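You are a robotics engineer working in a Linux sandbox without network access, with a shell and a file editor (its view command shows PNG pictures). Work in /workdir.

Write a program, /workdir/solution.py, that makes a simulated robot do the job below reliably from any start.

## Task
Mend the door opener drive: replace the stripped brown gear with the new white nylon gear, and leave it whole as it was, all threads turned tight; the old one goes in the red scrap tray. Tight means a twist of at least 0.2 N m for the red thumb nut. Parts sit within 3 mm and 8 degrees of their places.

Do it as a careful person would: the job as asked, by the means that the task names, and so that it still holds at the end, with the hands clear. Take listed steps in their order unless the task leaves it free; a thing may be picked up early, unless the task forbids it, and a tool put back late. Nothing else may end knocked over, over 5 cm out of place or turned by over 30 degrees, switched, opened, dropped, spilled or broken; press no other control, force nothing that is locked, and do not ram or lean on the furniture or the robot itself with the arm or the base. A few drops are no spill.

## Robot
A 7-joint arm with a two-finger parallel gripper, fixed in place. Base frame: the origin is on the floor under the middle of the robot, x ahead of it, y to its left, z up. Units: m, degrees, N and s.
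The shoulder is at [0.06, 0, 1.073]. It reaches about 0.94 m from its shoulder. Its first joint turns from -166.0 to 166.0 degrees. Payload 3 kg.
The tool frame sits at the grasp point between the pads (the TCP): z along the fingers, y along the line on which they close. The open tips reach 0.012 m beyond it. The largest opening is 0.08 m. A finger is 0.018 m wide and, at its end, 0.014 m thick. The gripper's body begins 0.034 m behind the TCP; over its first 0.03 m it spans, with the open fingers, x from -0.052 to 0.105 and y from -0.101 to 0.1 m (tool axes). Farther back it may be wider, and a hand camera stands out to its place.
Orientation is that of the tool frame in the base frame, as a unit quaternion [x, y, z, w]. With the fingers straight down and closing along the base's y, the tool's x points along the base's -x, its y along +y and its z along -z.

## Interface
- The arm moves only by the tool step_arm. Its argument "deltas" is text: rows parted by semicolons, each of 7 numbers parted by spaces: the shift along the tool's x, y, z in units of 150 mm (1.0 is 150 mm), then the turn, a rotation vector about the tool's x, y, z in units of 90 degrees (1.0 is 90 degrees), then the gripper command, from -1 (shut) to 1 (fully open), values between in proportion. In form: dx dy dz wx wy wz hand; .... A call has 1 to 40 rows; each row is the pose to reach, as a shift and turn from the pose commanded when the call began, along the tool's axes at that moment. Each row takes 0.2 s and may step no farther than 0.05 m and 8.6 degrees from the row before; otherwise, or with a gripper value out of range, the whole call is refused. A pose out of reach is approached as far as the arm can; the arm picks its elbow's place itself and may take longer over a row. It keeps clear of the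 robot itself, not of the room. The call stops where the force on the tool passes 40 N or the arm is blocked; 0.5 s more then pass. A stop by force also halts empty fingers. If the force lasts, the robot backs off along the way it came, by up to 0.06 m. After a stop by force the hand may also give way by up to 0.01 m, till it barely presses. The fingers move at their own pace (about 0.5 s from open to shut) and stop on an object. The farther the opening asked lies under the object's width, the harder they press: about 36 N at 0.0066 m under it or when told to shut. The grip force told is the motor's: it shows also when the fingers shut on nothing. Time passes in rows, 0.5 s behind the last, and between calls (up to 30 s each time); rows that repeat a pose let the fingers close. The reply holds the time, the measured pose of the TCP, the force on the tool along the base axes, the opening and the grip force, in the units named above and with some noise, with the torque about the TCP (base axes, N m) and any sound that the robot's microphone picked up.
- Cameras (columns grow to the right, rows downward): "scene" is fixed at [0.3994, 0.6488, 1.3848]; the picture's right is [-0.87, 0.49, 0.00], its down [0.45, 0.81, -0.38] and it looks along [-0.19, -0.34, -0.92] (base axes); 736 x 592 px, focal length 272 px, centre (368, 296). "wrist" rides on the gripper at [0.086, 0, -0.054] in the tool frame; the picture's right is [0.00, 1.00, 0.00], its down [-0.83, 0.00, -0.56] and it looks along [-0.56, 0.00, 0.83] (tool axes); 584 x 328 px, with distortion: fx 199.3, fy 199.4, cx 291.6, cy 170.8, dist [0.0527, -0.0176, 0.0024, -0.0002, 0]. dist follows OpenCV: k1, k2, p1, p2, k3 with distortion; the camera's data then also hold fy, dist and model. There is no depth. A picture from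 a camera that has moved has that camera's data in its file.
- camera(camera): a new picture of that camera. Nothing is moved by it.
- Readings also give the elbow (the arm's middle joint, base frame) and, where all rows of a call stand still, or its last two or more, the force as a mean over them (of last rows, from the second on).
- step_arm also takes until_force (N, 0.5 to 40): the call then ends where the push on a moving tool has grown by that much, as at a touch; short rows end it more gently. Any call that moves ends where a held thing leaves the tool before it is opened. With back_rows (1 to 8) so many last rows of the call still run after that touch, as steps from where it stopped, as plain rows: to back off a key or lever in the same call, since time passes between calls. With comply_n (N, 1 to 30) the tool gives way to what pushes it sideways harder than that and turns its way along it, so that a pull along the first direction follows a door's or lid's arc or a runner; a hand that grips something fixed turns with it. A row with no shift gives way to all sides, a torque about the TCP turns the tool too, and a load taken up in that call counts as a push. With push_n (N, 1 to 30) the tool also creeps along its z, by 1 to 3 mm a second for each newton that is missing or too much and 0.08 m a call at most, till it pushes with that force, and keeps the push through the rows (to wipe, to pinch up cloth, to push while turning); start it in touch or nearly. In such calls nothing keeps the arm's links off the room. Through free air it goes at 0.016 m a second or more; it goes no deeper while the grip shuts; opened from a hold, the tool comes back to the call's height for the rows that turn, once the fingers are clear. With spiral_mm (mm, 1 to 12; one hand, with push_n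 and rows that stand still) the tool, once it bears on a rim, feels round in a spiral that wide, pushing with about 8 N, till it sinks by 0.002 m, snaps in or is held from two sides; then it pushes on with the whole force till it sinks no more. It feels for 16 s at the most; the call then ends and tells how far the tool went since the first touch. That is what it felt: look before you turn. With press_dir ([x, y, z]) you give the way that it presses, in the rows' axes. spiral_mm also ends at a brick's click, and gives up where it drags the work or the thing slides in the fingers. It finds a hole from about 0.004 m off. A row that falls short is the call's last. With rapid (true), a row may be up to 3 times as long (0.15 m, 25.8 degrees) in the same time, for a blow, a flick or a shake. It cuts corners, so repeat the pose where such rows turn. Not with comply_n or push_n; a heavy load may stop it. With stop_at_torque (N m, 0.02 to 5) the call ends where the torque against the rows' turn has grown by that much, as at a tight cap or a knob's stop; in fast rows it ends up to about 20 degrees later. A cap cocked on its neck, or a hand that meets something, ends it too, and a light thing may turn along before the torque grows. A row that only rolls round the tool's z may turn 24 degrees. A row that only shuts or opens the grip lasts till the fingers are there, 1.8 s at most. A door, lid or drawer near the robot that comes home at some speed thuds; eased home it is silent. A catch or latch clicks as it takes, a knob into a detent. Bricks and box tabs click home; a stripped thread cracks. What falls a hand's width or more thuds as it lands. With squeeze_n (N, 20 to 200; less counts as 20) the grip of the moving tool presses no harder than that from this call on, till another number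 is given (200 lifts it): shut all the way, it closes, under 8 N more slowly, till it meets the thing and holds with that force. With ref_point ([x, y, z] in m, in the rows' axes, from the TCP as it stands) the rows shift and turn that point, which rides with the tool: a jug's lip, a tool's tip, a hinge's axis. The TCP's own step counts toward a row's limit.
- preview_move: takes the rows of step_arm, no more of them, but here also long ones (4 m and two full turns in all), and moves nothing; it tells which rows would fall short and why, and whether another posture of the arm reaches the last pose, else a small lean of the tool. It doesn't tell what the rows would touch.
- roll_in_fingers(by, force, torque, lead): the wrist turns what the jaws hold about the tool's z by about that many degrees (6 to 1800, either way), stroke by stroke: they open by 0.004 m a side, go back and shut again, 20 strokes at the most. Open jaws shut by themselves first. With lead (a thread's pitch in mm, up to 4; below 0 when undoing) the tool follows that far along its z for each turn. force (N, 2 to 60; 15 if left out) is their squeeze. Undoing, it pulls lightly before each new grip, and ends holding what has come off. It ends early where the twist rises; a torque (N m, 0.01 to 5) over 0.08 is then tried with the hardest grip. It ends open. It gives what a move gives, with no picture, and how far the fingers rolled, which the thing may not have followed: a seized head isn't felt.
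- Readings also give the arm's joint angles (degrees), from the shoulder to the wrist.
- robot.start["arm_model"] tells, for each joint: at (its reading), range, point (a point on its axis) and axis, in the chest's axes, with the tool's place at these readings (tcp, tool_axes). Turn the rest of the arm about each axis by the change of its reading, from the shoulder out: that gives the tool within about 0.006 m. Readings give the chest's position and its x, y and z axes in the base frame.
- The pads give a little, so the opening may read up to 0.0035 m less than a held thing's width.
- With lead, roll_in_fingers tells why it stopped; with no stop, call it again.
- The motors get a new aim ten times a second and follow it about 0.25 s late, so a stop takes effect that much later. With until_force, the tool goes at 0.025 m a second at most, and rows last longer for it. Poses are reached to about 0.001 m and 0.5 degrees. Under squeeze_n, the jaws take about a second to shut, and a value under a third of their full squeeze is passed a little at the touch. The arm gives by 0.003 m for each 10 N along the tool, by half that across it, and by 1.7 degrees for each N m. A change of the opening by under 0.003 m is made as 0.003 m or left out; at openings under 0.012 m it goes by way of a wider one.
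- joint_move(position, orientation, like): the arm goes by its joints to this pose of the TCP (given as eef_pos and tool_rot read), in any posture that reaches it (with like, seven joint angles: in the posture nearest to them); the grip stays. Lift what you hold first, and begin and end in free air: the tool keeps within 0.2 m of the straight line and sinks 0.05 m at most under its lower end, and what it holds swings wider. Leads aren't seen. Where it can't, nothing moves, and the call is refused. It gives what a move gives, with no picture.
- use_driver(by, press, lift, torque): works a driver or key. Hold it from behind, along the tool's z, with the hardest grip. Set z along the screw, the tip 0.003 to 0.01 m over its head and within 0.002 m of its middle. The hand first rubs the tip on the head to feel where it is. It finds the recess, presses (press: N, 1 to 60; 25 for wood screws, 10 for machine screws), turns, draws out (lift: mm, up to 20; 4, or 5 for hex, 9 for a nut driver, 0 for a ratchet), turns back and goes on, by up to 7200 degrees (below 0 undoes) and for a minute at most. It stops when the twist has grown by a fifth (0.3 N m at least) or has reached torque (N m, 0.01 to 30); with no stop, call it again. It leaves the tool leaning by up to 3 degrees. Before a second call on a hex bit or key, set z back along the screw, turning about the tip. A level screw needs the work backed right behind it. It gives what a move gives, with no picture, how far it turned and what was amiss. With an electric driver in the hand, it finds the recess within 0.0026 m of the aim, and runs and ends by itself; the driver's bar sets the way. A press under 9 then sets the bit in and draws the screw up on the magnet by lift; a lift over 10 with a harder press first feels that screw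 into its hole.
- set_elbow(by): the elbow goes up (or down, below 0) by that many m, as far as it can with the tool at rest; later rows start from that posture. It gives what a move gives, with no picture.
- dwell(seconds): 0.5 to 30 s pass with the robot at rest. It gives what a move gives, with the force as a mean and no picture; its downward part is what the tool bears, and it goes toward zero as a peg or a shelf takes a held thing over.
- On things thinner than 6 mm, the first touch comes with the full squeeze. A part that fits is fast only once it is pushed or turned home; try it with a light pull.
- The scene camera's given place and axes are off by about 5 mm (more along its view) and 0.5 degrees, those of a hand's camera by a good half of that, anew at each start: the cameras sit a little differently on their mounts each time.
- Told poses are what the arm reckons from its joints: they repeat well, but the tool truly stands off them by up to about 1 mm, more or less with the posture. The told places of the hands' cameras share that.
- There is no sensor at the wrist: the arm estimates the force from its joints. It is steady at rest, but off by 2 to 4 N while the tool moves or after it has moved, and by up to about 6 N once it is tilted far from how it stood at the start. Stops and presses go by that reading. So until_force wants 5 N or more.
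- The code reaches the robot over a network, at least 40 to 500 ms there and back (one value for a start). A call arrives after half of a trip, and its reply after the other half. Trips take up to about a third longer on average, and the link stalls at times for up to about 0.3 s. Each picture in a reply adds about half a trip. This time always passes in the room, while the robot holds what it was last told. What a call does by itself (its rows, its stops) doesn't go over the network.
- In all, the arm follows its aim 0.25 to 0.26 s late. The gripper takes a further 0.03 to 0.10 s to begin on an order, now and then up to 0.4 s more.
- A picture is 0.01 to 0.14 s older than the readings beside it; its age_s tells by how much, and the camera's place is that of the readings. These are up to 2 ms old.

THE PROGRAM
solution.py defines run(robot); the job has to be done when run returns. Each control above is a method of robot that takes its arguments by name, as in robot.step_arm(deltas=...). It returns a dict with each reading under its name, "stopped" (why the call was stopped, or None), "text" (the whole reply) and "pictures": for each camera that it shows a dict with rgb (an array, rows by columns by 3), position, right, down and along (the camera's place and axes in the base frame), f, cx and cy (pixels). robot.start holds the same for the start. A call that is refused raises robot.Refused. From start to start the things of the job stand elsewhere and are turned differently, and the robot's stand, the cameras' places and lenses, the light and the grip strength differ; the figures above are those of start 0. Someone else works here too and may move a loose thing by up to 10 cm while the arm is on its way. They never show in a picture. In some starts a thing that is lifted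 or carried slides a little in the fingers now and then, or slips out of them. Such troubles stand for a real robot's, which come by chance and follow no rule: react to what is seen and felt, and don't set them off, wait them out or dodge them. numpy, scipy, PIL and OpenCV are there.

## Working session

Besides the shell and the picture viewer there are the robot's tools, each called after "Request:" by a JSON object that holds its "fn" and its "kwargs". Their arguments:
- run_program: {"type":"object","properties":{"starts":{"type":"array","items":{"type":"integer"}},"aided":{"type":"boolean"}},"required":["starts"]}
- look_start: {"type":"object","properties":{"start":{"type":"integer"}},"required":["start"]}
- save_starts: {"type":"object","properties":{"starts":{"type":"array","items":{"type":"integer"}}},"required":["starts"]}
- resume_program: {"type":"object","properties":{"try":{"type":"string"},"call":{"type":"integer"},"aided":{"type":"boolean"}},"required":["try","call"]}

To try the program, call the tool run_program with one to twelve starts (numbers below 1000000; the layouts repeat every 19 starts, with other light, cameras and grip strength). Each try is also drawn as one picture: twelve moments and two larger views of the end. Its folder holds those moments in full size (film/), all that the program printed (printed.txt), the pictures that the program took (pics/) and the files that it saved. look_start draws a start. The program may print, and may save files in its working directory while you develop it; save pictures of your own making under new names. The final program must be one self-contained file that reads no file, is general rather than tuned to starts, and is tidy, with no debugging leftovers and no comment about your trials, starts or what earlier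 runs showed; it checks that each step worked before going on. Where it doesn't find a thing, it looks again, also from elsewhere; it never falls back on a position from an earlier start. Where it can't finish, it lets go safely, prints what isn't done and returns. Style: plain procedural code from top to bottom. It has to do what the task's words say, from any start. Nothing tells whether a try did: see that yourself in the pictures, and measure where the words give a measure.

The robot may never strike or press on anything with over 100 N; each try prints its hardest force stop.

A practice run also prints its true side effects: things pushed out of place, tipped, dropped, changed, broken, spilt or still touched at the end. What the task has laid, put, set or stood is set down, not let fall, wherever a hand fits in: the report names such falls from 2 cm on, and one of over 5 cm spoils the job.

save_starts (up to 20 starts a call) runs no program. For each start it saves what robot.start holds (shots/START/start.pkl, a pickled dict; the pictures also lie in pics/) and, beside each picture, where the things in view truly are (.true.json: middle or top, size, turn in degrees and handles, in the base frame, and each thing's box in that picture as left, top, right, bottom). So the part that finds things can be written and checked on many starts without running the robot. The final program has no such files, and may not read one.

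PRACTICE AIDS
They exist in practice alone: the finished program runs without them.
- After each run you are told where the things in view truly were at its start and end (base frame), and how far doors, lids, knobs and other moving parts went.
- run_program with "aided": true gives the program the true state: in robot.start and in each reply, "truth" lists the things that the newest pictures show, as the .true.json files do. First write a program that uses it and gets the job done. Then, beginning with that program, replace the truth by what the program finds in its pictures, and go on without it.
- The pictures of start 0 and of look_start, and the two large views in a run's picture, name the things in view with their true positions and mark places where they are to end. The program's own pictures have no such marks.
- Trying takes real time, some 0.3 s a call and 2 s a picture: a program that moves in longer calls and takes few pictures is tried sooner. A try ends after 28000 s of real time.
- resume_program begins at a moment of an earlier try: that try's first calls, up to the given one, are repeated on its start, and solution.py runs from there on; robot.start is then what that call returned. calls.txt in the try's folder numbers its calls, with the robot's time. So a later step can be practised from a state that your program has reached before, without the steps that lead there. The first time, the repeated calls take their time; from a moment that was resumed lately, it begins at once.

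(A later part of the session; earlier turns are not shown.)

View /workdir/pics/a.png

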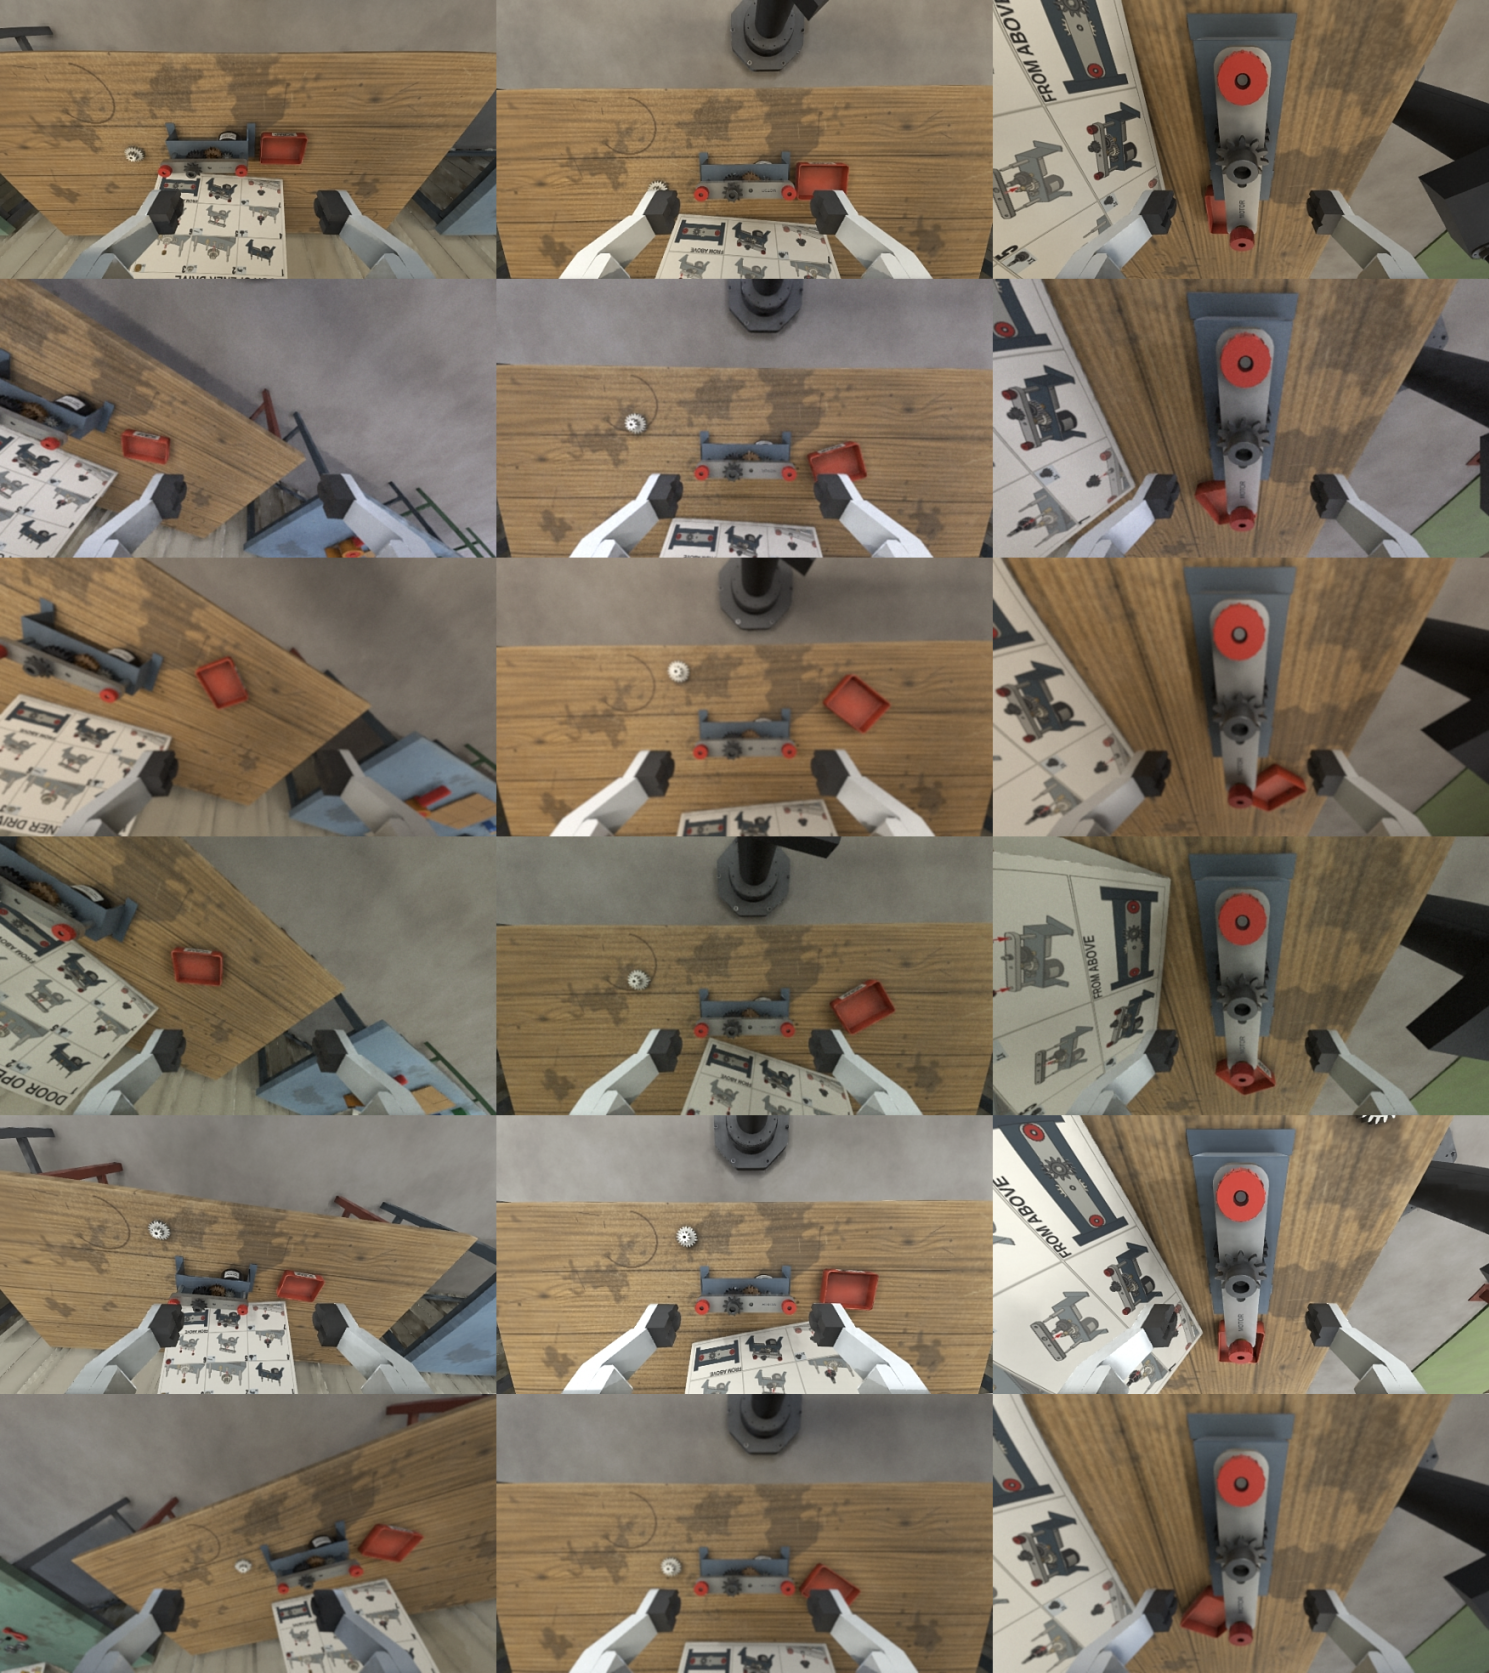

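```bash
cd /workdir; ls; ls dev runs; cat dev/lib0.py; cat dev/collect.py
```

```text
dev
pics
runs
shots
solution.py
start0
dev:
collect.py
crop.py
lib0.py
mont.py

runs:
002_start0
003_start0
004_start0
005_start0
006_start0
007_start0
008_start0
009_start0
010_start0
011_start1
011_start10
011_start11
011_start12
011_start2
011_start3
011_start4
011_start5
011_start6
011_start7
011_start8
011_start9
012_start13
012_start14
012_start15
012_start16
012_start17
012_start18
012_start19
import numpy as np, cv2, pickle
from scipy.spatial.transform import Rotation as Rot

S = {}
def note(r):
    if 'eef_pos' in r:
        S['r'] = r
        S['p'] = np.array(r['eef_pos'], float)
        S['R'] = Rot.from_quat(r['tool_rot']).as_matrix()
    return r

def down(yaw):
    # tool x points along yaw (deg)
    a = np.radians(yaw)
    x = np.array([np.cos(a), np.sin(a), 0]); z = np.array([0, 0, -1.0])
    return np.column_stack([x, np.cross(z, x), z])

def move(robot, p, R=None, hand=None, step=0.04, turn=8.0, hold=0, **kw):
    if hand is not None: S['hand'] = hand
    p = np.array(p, float)
    R = S['R'] if R is None else R
    while True:
        d = S['R'].T @ (p - S['p'])
        w = Rot.from_matrix(S['R'].T @ R).as_rotvec(degrees=True)
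        n = max(1, int(np.ceil(max(np.linalg.norm(d) / step, np.linalg.norm(w) / turn))))
        m = min(n, 40 - hold)
        fr = [(i + 1) / n for i in range(m)] + [m / n] * hold
        rows = '; '.join(' '.join('%.5f' % v for v in [*(d * f / 0.15), *(w * f / 90), S['hand']]) for f in fr)
        r = note(robot.step_arm(deltas=rows, **kw))
        if r['stopped'] or m == n:
            return r

def cam_pose(eye, target):
    # tool pose that puts wrist camera at eye looking at target
    eye = np.array(eye, float)
    a = np.array(target) - eye; a /= np.linalg.norm(a)
    right = np.cross(a, [0, 0, 1.0]); right /= np.linalg.norm(right)
    dn = np.cross(a, right)
    C = np.column_stack([right, dn, a])
    al = np.array([-0.56, 0, 0.83]); al /= np.linalg.norm(al)
    rt = np.array([0, 1.0, 0]); Ct = np.column_stack([rt, np.cross(al, rt), al])
    R = C @ Ct.T
    return eye - R @ np.array([0.086, 0, -0.054]), R

def thing(r, name):
    return [t for t in r['truth'] if t['name'] == name] if isinstance(r['truth'], list) else r['truth']

Z = np.array([0, 0, 1.])
def show(tag, r):
    print(tag, 't', r.get('t'), 'p', r.get('eef_pos'), 'F', r.get('ft_force'), 'T', r.get('torque'), 'open', r.get('opening'), 'g', r.get('grasp_force'), 'stop', r['stopped'])
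    extra = [l for l in r['text'].split('\n') if l.split(':')[0] not in ('t', 'eef_pos', 'tool_rot', 'ft_force', 'torque', 'opening', 'grasp_force', 'joint angles', 'elbow', 'chest position', 'chest axes', "joints allow a turn about the tool's z of")]
    if extra: print('    ', extra)
def hand(w): return float(np.clip(w / 0.04 - 1, -1, 1))
def grip(robot, h, **kw):
    S['hand'] = h
    return note(robot.step_arm(deltas='0 0 0 0 0 0 %.4f' % h, **kw))
def pic(robot, tag, names=()):
    r = robot.camera(camera='wrist')
    print('PIC', tag, [(t['name'], t.get('centre'), t.get('size'), t.get('yaw'), t.get('tilt'), t.get('foot_top_z')) for t in r.get('truth', []) if any(n in t['name'] for n in names)])
    return r
def frame(c, yaw):
    u = np.array([np.cos(np.radians(yaw)), np.sin(np.radians(yaw)), 0]); v = np.array([-u[1], u[0], 0])
    return lambda a, b, z: np.array([c[0], c[1], 0]) + a * u + b * v + z * Z
def turn_to(robot, p, yaw, **kw):
    # yaw change chosen by joint 7's range
    p = np.array(p, float)
    def psi(y, q): return (y - np.degrees(np.arctan2(q[1], q[0] - 0.06)) - 180 + 135) % 360 - 135
    y0 = np.degrees(np.arctan2(S['R'][1, 0], S['R'][0, 0]))
    p0 = S['p']
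    az = lambda q: np.degrees(np.arctan2(q[1], q[0] - 0.06))
    d = psi(yaw, p) - psi(y0, p0) + az(p) - az(p0)
    if abs(d) > 150:
        move(robot, (p0 + p) / 2, down(y0 + d / 2), **kw)
    return move(robot, p, down(yaw), **kw)
def lean(yaw, deg):
    a = np.radians(yaw)
    return Rot.from_rotvec(np.radians(deg) * np.array([np.sin(a), -np.cos(a), 0])).as_matrix() @ down(yaw)
def tr(robot, name):
    return [t for t in robot.camera(camera='wrist')['truth'] if name in t['name']]
import numpy as np, cv2, pickle
from scipy.spatial.transform import Rotation as Rot

S = {}
def note(r):
    if 'eef_pos' in r:
        S['r'] = r
        S['p'] = np.array(r['eef_pos'], float)
        S['R'] = Rot.from_quat(r['tool_rot']).as_matrix()
    return r

def down(yaw):
    # tool x points along yaw (deg)
    a = np.radians(yaw)
    x = np.array([np.cos(a), np.sin(a), 0]); z = np.array([0, 0, -1.0])
    return np.column_stack([x, np.cross(z, x), z])

def move(robot, p, R=None, hand=None, step=0.04, turn=8.0, hold=0, **kw):
    if hand is not None: S['hand'] = hand
    p = np.array(p, float)
    R = S['R'] if R is None else R
    while True:
        d = S['R'].T @ (p - S['p'])
        w = Rot.from_matrix(S['R'].T @ R).as_rotvec(degrees=True)
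        n = max(1, int(np.ceil(max(np.linalg.norm(d) / step, np.linalg.norm(w) / turn))))
        m = min(n, 40 - hold)
        fr = [(i + 1) / n for i in range(m)] + [m / n] * hold
        rows = '; '.join(' '.join('%.5f' % v for v in [*(d * f / 0.15), *(w * f / 90), S['hand']]) for f in fr)
        r = note(robot.step_arm(deltas=rows, **kw))
        if r['stopped'] or m == n:
            return r

def cam_pose(eye, target):
    # tool pose that puts wrist camera at eye looking at target
    eye = np.array(eye, float)
    a = np.array(target) - eye; a /= np.linalg.norm(a)
    right = np.cross(a, [0, 0, 1.0]); right /= np.linalg.norm(right)
    dn = np.cross(a, right)
    C = np.column_stack([right, dn, a])
    al = np.array([-0.56, 0, 0.83]); al /= np.linalg.norm(al)
    rt = np.array([0, 1.0, 0]); Ct = np.column_stack([rt, np.cross(al, rt), al])
    R = C @ Ct.T
    return eye - R @ np.array([0.086, 0, -0.054]), R

def thing(r, name):
    return [t for t in r['truth'] if t['name'] == name] if isinstance(r['truth'], list) else r['truth']

Z = np.array([0, 0, 1.])
def show(tag, r):
    print(tag, 't', r.get('t'), 'p', r.get('eef_pos'), 'F', r.get('ft_force'), 'T', r.get('torque'), 'open', r.get('opening'), 'g', r.get('grasp_force'), 'stop', r['stopped'])
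    extra = [l for l in r['text'].split('\n') if l.split(':')[0] not in ('t', 'eef_pos', 'tool_rot', 'ft_force', 'torque', 'opening', 'grasp_force', 'joint angles', 'elbow', 'chest position', 'chest axes', "joints allow a turn about the tool's z of")]
    if extra: print('    ', extra)
def hand(w): return float(np.clip(w / 0.04 - 1, -1, 1))
def grip(robot, h, **kw):
    S['hand'] = h
    return note(robot.step_arm(deltas='0 0 0 0 0 0 %.4f' % h, **kw))
def pic(robot, tag, names=()):
    r = robot.camera(camera='wrist')
    print('PIC', tag, [(t['name'], t.get('centre'), t.get('size'), t.get('yaw'), t.get('tilt'), t.get('foot_top_z')) for t in r.get('truth', []) if any(n in t['name'] for n in names)])
    return r
def frame(c, yaw):
    u = np.array([np.cos(np.radians(yaw)), np.sin(np.radians(yaw)), 0]); v = np.array([-u[1], u[0], 0])
    return lambda a, b, z: np.array([c[0], c[1], 0]) + a * u + b * v + z * Z
def turn_to(robot, p, yaw, **kw):
    # yaw change chosen by joint 7's range
    p = np.array(p, float)
    def psi(y, q): return (y - np.degrees(np.arctan2(q[1], q[0] - 0.06)) - 180 + 135) % 360 - 135
    y0 = np.degrees(np.arctan2(S['R'][1, 0], S['R'][0, 0]))
    p0 = S['p']
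    az = lambda q: np.degrees(np.arctan2(q[1], q[0] - 0.06))
    d = psi(yaw, p) - psi(y0, p0) + az(p) - az(p0)
    if abs(d) > 150:
        move(robot, (p0 + p) / 2, down(y0 + d / 2), **kw)
    return move(robot, p, down(yaw), **kw)
def lean(yaw, deg):
    a = np.radians(yaw)
    return Rot.from_rotvec(np.radians(deg) * np.array([np.sin(a), -np.cos(a), 0])).as_matrix() @ down(yaw)
def tr(robot, name):
    return [t for t in robot.camera(camera='wrist')['truth'] if name in t['name']]
def run(robot):
    note(robot.start); S['hand'] = 1
    T = {t['name']: t for t in robot.start['truth']}
    c = T['gear bridge']['centre']; yaw = T['gear bridge']['yaw']
    P = frame(c, yaw)
    R = down(yaw - 90); R2 = down(yaw)
    log = []
    def snap(tag):
        r = robot.camera(camera='wrist')
        log.append(dict(tag=tag, pic=r['pictures']['wrist'], truth=r['truth'], state={k: v for k, v in S['r'].items() if k not in ('pictures', 'truth')}))

    p = S['p']; az = np.degrees(np.arctan2(p[1], p[0] - 0.06))
    move(robot, [0.06 + 0.45 * np.cos(np.radians(az)), 0.45 * np.sin(np.radians(az)), 1.12], down(az + 180), step=0.049, turn=8.5); snap('A')
    move(robot, P(0, -0.10, 1.12), lean(yaw - 90, 25), step=0.049, turn=8.5); snap('B')
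    move(robot, P(0, 0.0, 1.0), R, step=0.049, turn=8.5); snap('C')
    move(robot, P(0, 0.0, 0.925), R); snap('D')
    move(robot, P(0.03, 0.0, 0.925), R2); snap('E')
    move(robot, P(-0.03, 0.0, 0.925), down(yaw - 160)); snap('F')
    w = np.array(T['white nylon gear']['centre']) * [1, 1, 0]
    rr = w - [0.06, 0, 0]; r = np.linalg.norm(rr)
    if r > 0.76: w = w - rr / r * (r - 0.76)
    move(robot, w + 0.95 * Z, R)
    move(robot, w + 0.90 * Z, R); snap('G')
    pickle.dump(log, open('log.pkl', 'wb'))
```

```bash
cd /workdir; cat dev/mont.py dev/crop.py; ls runs/008_start0 runs/008_start0/pics | head -80; cat start0/pics/000_wrist.json; echo; python3 -c "
import pickle
L=pickle.load(open('runs/011_start1/log.pkl','rb'))
print(L[2]['truth'])
print({k:v for k,v in L[2]['pic'].items() if k!='rgb'})
print(L[2]['state'])
"
```

```text
import sys, cv2, numpy as np
# usage: mont.py out scale cols files...
out, sc, cols = sys.argv[1], float(sys.argv[2]), int(sys.argv[3])
ims = []
for f in sys.argv[4:]:
    i = cv2.resize(cv2.imread(f), None, fx=sc, fy=sc, interpolation=cv2.INTER_CUBIC if sc > 1 else cv2.INTER_AREA)
    cv2.putText(i, f.split('/')[-1][:-4], (4, 14), 0, 0.45, (0, 255, 255), 1)
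    ims.append(i)
h = max(i.shape[0] for i in ims); w = max(i.shape[1] for i in ims)
ims = [cv2.copyMakeBorder(i, 0, h - i.shape[0], 0, w - i.shape[1], 0) for i in ims]
while len(ims) % cols: ims.append(np.zeros_like(ims[0]))
cv2.imwrite(out, np.vstack([np.hstack(ims[k:k + cols]) for k in range(0, len(ims), cols)]))
import sys, cv2, numpy as np
# usage: crop.py out scale cols file:x0,y0,x1,y1[:gamma] ...
out, sc, cols = sys.argv[1], float(sys.argv[2]), int(sys.argv[3])
ims = []
for a in sys.argv[4:]:
    f, b, *g = a.split(':')
    x0, y0, x1, y1 = map(int, b.split(','))
    i = cv2.imread(f)[y0:y1, x0:x1]
    if g: i = (255 * (i / 255.) ** float(g[0])).astype(np.uint8)
    i = cv2.resize(i, None, fx=sc, fy=sc, interpolation=cv2.INTER_CUBIC)
    cv2.putText(i, f.split('/')[-1][:-4], (4, 14), 0, 0.45, (0, 255, 255), 1)
    ims.append(i)
h = max(i.shape[0] for i in ims); w = max(i.shape[1] for i in ims)
ims = [cv2.copyMakeBorder(i, 0, h - i.shape[0], 0, w - i.shape[1], 0) for i in ims]
while len(ims) % cols: ims.append(np.zeros_like(ims[0]))
cv2.imwrite(out, np.vstack([np.hstack(ims[k:k + cols]) for k in range(0, len(ims), cols)]))
runs/008_start0:
calls.txt
film
film.png
pics
printed.txt
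solution.py

runs/008_start0/pics:
163_wrist.json
163_wrist.png
165_wrist.json
165_wrist.png
168_wrist.json
168_wrist.png
173_wrist.json
173_wrist.png
175_wrist.json
175_wrist.png
177_wrist.json
177_wrist.png
179_wrist.json
179_wrist.png
181_wrist.json
181_wrist.png
184_wrist.json
184_wrist.png
186_wrist.json
186_wrist.png
190_wrist.json
190_wrist.png
193_wrist.json
193_wrist.png
196_wrist.json
196_wrist.png
199_wrist.json
199_wrist.png
201_wrist.json
201_wrist.png
203_wrist.json
203_wrist.png
205_wrist.json
205_wrist.png
208_wrist.json
208_wrist.png
222_wrist.json
222_wrist.png
224_wrist.json
224_wrist.png
{"position": [0.0425, 0.467, 1.1518], "right": [-0.0092, 1.0, 0.0053], "down": [0.8265, 0.0046, 0.5629], "along": [0.5628, 0.0095, -0.8265], "f": 199.3, "cx": 291.6, "cy": 170.8, "fy": 199.4, "dist": [0.0527, -0.0176, 0.0024, -0.0002, 0], "model": "radial", "age_s": 0.086}
[{'name': 'white nylon gear', 'centre': [0.787, 0.256, 0.754], 'size': [0.054, 0.054, 0.028], 'yaw': -5.0, 'tilt': 0, 'foot_top_z': [0.74, 0.768]}, {'name': 'output gear', 'centre': [0.599, 0.374, 0.854], 'size': [0.054, 0.054, 0.054], 'yaw': -44.0, 'tilt': 0, 'foot_top_z': [0.827, 0.881]}, {'name': 'gear bridge', 'centre': [0.58, 0.392, 0.858], 'size': [0.208, 0.036, 0.012], 'yaw': -44.0, 'tilt': 0, 'foot_top_z': [0.852, 0.864]}, {'name': 'red thumb nut', 'centre': [0.515, 0.453, 0.873], 'size': [0.028, 0.028, 0.018], 'yaw': -44.0, 'tilt': 0, 'foot_top_z': [0.864, 0.882]}, {'name': 'red thumb nut', 'centre': [0.644, 0.33, 0.873], 'size': [0.028, 0.028, 0.018], 'yaw': -44.0, 'tilt': 0, 'foot_top_z': [0.864, 0.882]}, {'name': 'drive sprocket', 'centre': [0.599, 0.374, 0.879], 'size': [0.043, 0.043, 0.018], 'yaw': -44.0, 'tilt': 0, 'foot_top_z': [0.87, 0.888]}, {'name': 'stripped brown gear', 'centre':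 [0.571, 0.4, 0.826], 'size': [0.054, 0.054, 0.028], 'yaw': -44.0, 'tilt': 0, 'foot_top_z': [0.812, 0.84]}, {'name': 'scrap tray', 'top': [0.444, 0.55, 0.744], 'size': [0.124, 0.094], 'yaw': -45.0}, {'name': 'motor pinion', 'centre': [0.544, 0.426, 0.819], 'moves': 'turns', 'axis': [0.0, 0.0, 1.0], 'pivot': [0.544, 0.426, 0.81], 'now': 0.0, 'shut_open': [0.0, 360.0]}, {'name': 'door opener drive', 'centre': [0.58, 0.392, 0.809], 'size': [0.252, 0.12, 0.138], 'yaw': -44.0, 'tilt': 0, 'foot_top_z': [0.74, 0.878]}, {'name': 'leaflet', 'centre': [0.736, 0.568, 0.873], 'size': [0.42, 0.193, 0.265], 'yaw': -49.0, 'tilt': 0, 'foot_top_z': [0.74, 1.005]}, {'name': 'red scrap tray', 'centre': [0.444, 0.55, 0.755], 'size': [0.13, 0.1, 0.03], 'yaw': -45.0, 'tilt': 0, 'foot_top_z': [0.74, 0.77]}]
{'position': array([0.5193, 0.3291, 1.0536]), 'right': array([-0.7185,  0.6956,  0.0028]), 'down': array([0.5811, 0.5981, 0.5519]), 'along': array([ 0.3823,  0.3981, -0.8339]), 'f': 199.3, 'cx': 291.6, 'cy': 170.8, 'fy': 199.4, 'dist': array([ 0.0527, -0.0176,  0.0024, -0.0002,  0.    ]), 'model': 'radial', 'age_s': 0.04}
{'stopped': None, 'text': "t: 4.8\neef_pos: [0.5788, 0.3917, 0.9996]\ntool_rot: [-0.39, 0.921, -0.002, -0.006]\nft_force: [0.1, 0.2, 1.6]\ntorque: [-0.01, 0.05, 0.03]\nopening: 0.0799\ngrasp_force: 0.0\njoint angles: [2.1, 27.4, 40.7, 98.9, -19.9, 61.9, 3.4]\nelbow: [0.2591, 0.0611, 1.3251]\njoints allow a turn about the tool's z of: [120.0, -230.0]\nchest position: [-0.0001, 0.0, 1.0732]\nchest axes: [[1.0, 0.0, 0.0002], [0.0, 1.0, 0.0], [-0.0002, 0.0, 1.0]]", 't': 4.8, 'eef_pos': [0.5788, 0.3917, 0.9996], 'tool_rot': [-0.39, 0.921, -0.002, -0.006], 'ft_force': [0.1, 0.2, 1.6], 'torque': [-0.01, 0.05, 0.03], 'opening': 0.0799, 'grasp_force': 0.0, 'joint angles': [2.1, 27.4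, 40.7, 98.9, -19.9, 61.9, 3.4], 'elbow': [0.2591, 0.0611, 1.3251], "joints allow a turn about the tool's z of": [120.0, -230.0], 'chest position': [-0.0001, 0.0, 1.0732], 'chest axes': [[1.0, 0.0, 0.0002], [0.0, 1.0, 0.0], [-0.0002, 0.0, 1.0]]}
```

View /workdir/start0/pics/000_scene.png

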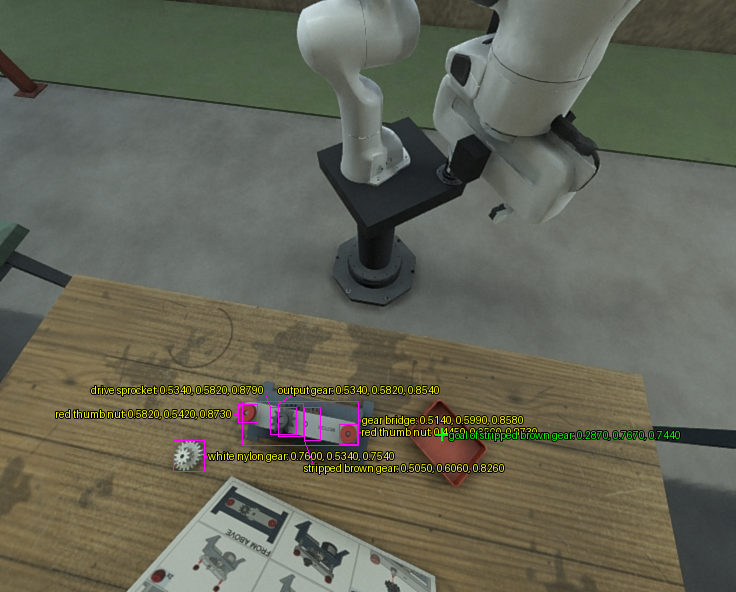

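```bash
cd /workdir; python3 dev/mont.py pics/m.png 0.5 4 $(for i in 0 1 2 3 4 5 6 7 8 9 10 11 12 13 14 15 16 17 18; do echo shots/$i/pics/000_scene.png; done); python3 - <<'E'
import pickle,numpy as np
for i in range(19):
    s=pickle.load(open(f'/workdir/shots/{i}/start.pkl','rb'))
    p=s['pictures']['scene']
    print(i,np.round(p['position'],2),np.round(p['along'],2),p['f'],p['rgb'].shape,s['eef_pos'], 'dist' in p)
E
```

```text
0 [0.4  0.65 1.38] [-0.19 -0.34 -0.92] 272.3 (592, 736, 3) [0.1291, 0.4685, 1.0983] False
1 [0.4  0.5  1.55] [ 0.46 -0.29 -0.84] 283.4 (592, 736, 3) [0.2893, 0.2382, 1.1625] False
2 [0.4  0.65 1.39] [-0.24 -0.54 -0.81] 339.3 (592, 736, 3) [0.2118, 0.4288, 1.1498] False
3 [ 0.4  -0.65  1.55] [ 0.03  0.75 -0.66] 302.6 (592, 736, 3) [0.0701, 0.4037, 1.1444] False
4 [ 0.22 -0.5   1.55] [ 0.53  0.62 -0.58] 361.6 (592, 736, 3) [0.2944, 0.4759, 1.1044] False
5 [0.4  0.65 1.54] [ 0.2  -0.42 -0.88] 333.5 (592, 736, 3) [0.4092, 0.1031, 1.0894] False
6 [ 0.22 -0.5   1.39] [ 0.53  0.8  -0.28] 358.7 (592, 736, 3) [0.263, 0.4078, 1.1373] False
7 [0.4  0.65 1.55] [ 0.1  -0.62 -0.78] 333.8 (592, 736, 3) [0.3254, 0.3596, 1.1309] False
8 [ 0.05 -0.5   1.55] [ 0.5   0.66 -0.56] 308.4 (592, 736, 3) [0.3732, 0.3103, 1.1005] False
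9 [ 0.4  -0.5   1.55] [-0.22  0.91 -0.34] 326.5 (592, 736, 3) [0.071, 0.4588, 1.1428] False
10 [ 0.22 -0.5   1.39] [-0.08  0.94 -0.33] 368.6 (592, 736, 3) [0.4397, 0.2054, 1.079] False
11 [ 0.22 -0.5   1.39] [ 0.21  0.77 -0.6 ] 344.2 (592, 736, 3) [0.4588, 0.2456, 1.1423] False
12 [ 0.22 -0.5   1.39] [ 0.54  0.82 -0.19] 379.5 (592, 736, 3) [0.4276, 0.1089, 1.0895] False
13 [ 0.05 -0.5   1.55] [ 0.75  0.6  -0.26] 339.7 (592, 736, 3) [0.4539, 0.2316, 1.1046] False
14 [0.4  0.65 1.39] [-0.25 -0.46 -0.85] 304.0 (592, 736, 3) [0.2718, 0.4894, 1.1487] False
15 [0.4  0.5  1.54] [-0.04 -0.11 -0.99] 368.0 (592, 736, 3) [0.2033, 0.3168, 1.0581] False
16 [0.4  0.65 1.54] [ 0.23 -0.45 -0.86] 378.7 (592, 736, 3) [0.3992, 0.0941, 1.0707] False
17 [ 0.22 -0.65  1.55] [ 0.58  0.79 -0.2 ] 319.1 (592, 736, 3) [0.3572, 0.4277, 1.1161] False
18 [0.22 0.65 1.54] [-0.08 -0.18 -0.98] 294.3 (592, 736, 3) [0.0787, 0.4406, 1.1368] False
```

View /workdir/pics/m.png

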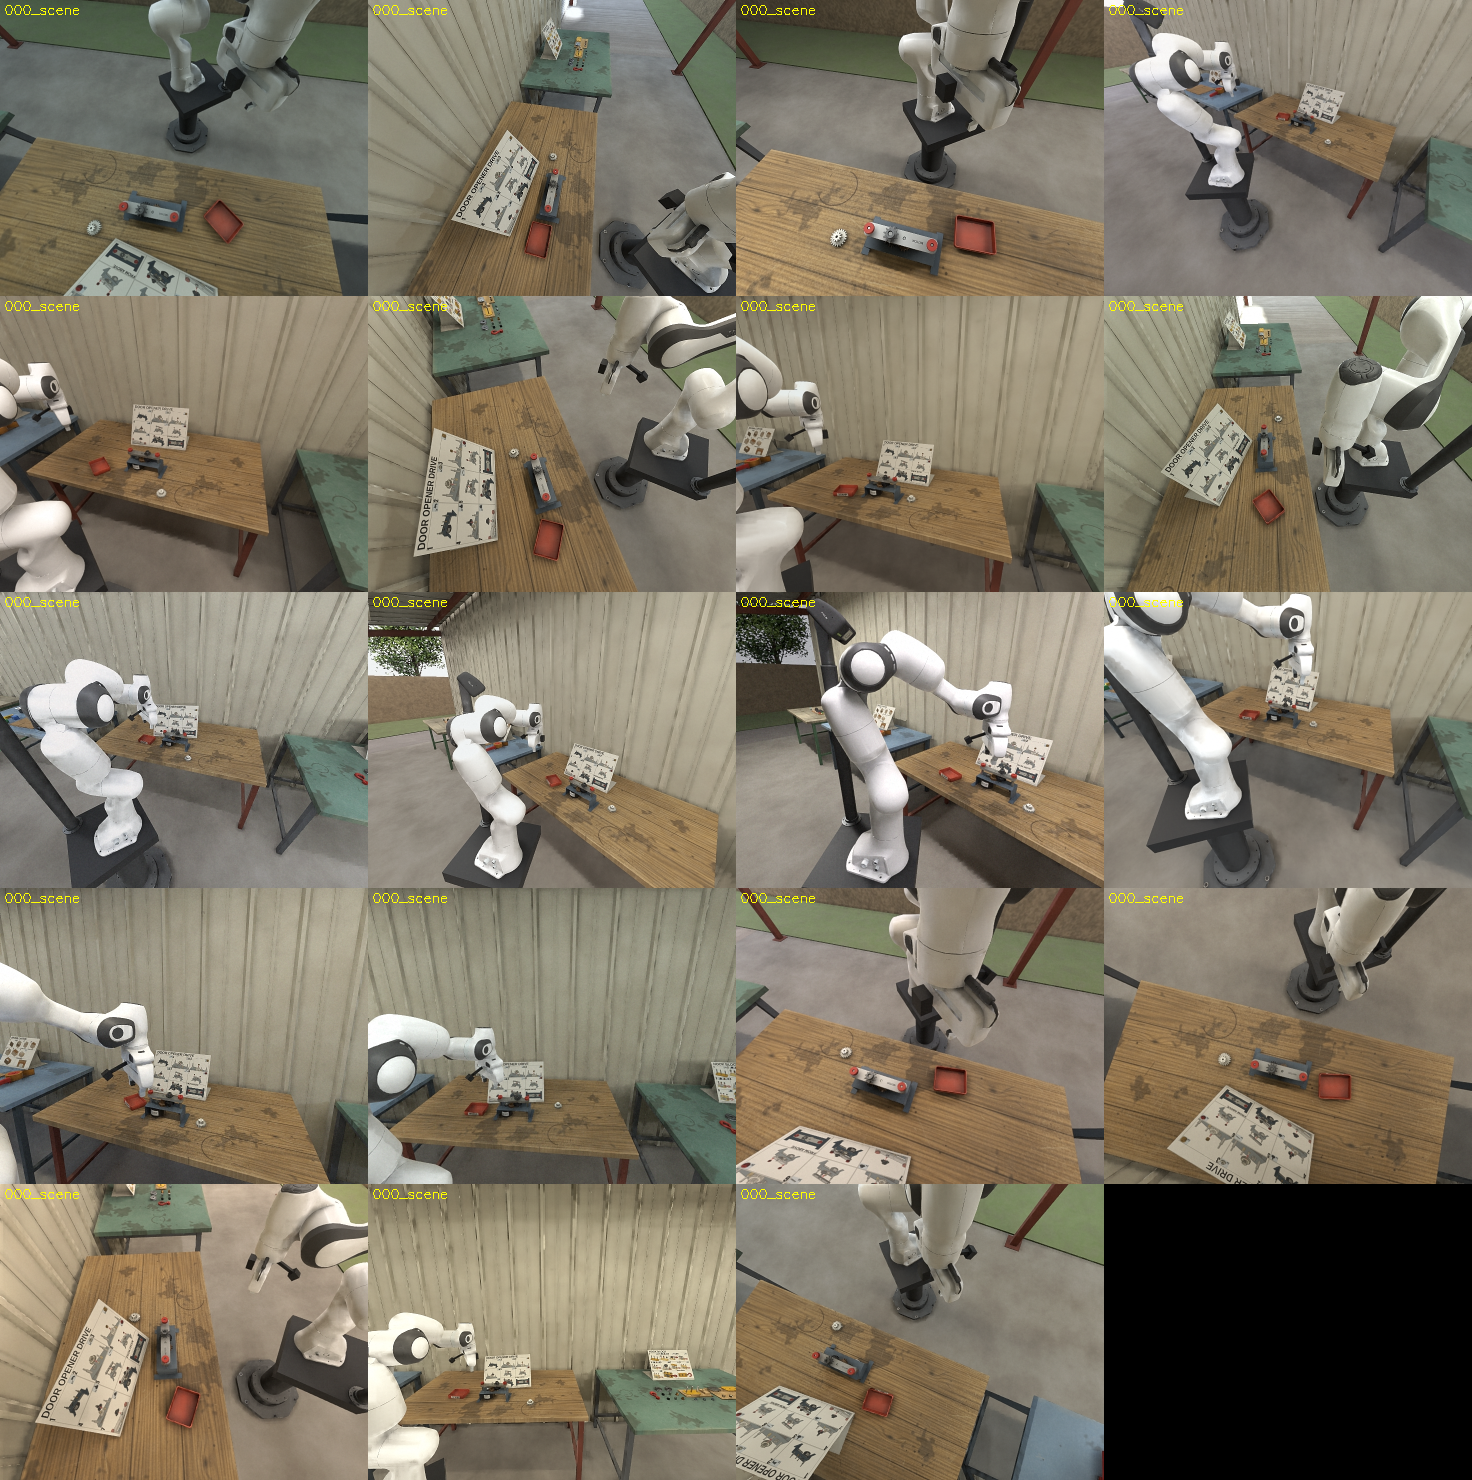

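```bash
cd /workdir; python3 - <<'E'
import pickle,cv2,numpy as np
ims=[]
for s in (1,3,8):
    L=pickle.load(open(f'/workdir/runs/011_start{s}/log.pkl','rb'))
    ims.append([cv2.cvtColor(l['pic']['rgb'],cv2.COLOR_RGB2BGR) for l in L])
cv2.imwrite('pics/m.png',np.vstack([np.hstack([ims[j][k] for j in range(3)]) for k in (1,2,3,4,5,6)]))
E
ls runs/007_start0/pics runs/009_start0/pics | grep png | tr '\n' ' '
```

```text
115_wrist.png 117_wrist.png 119_wrist.png 121_wrist.png 123_wrist.png 125_wrist.png 127_wrist.png 129_wrist.png 133_wrist.png 135_wrist.png 137_wrist.png 139_wrist.png 141_wrist.png 143_wrist.png 146_wrist.png 149_wrist.png 152_wrist.png 154_wrist.png 156_wrist.png 158_wrist.png 160_wrist.png 227_wrist.png 229_wrist.png 233_wrist.png 236_wrist.png 240_wrist.png 242_wrist.png 244_wrist.png 246_wrist.png 250_wrist.png 253_wrist.png 255_wrist.png 257_wrist.png 259_wrist.png 262_wrist.png 264_wrist.png 266_wrist.png 271_wrist.png 273_wrist.png 275_wrist.png 277_wrist.png 280_wrist.png 282_wrist.png 284_wrist.png 288_wrist.png 290_wrist.png 292_wrist.png 294_wrist.png 298_wrist.png 300_wrist.png 302_wrist.png 306_wrist.png 308_wrist.png 
```

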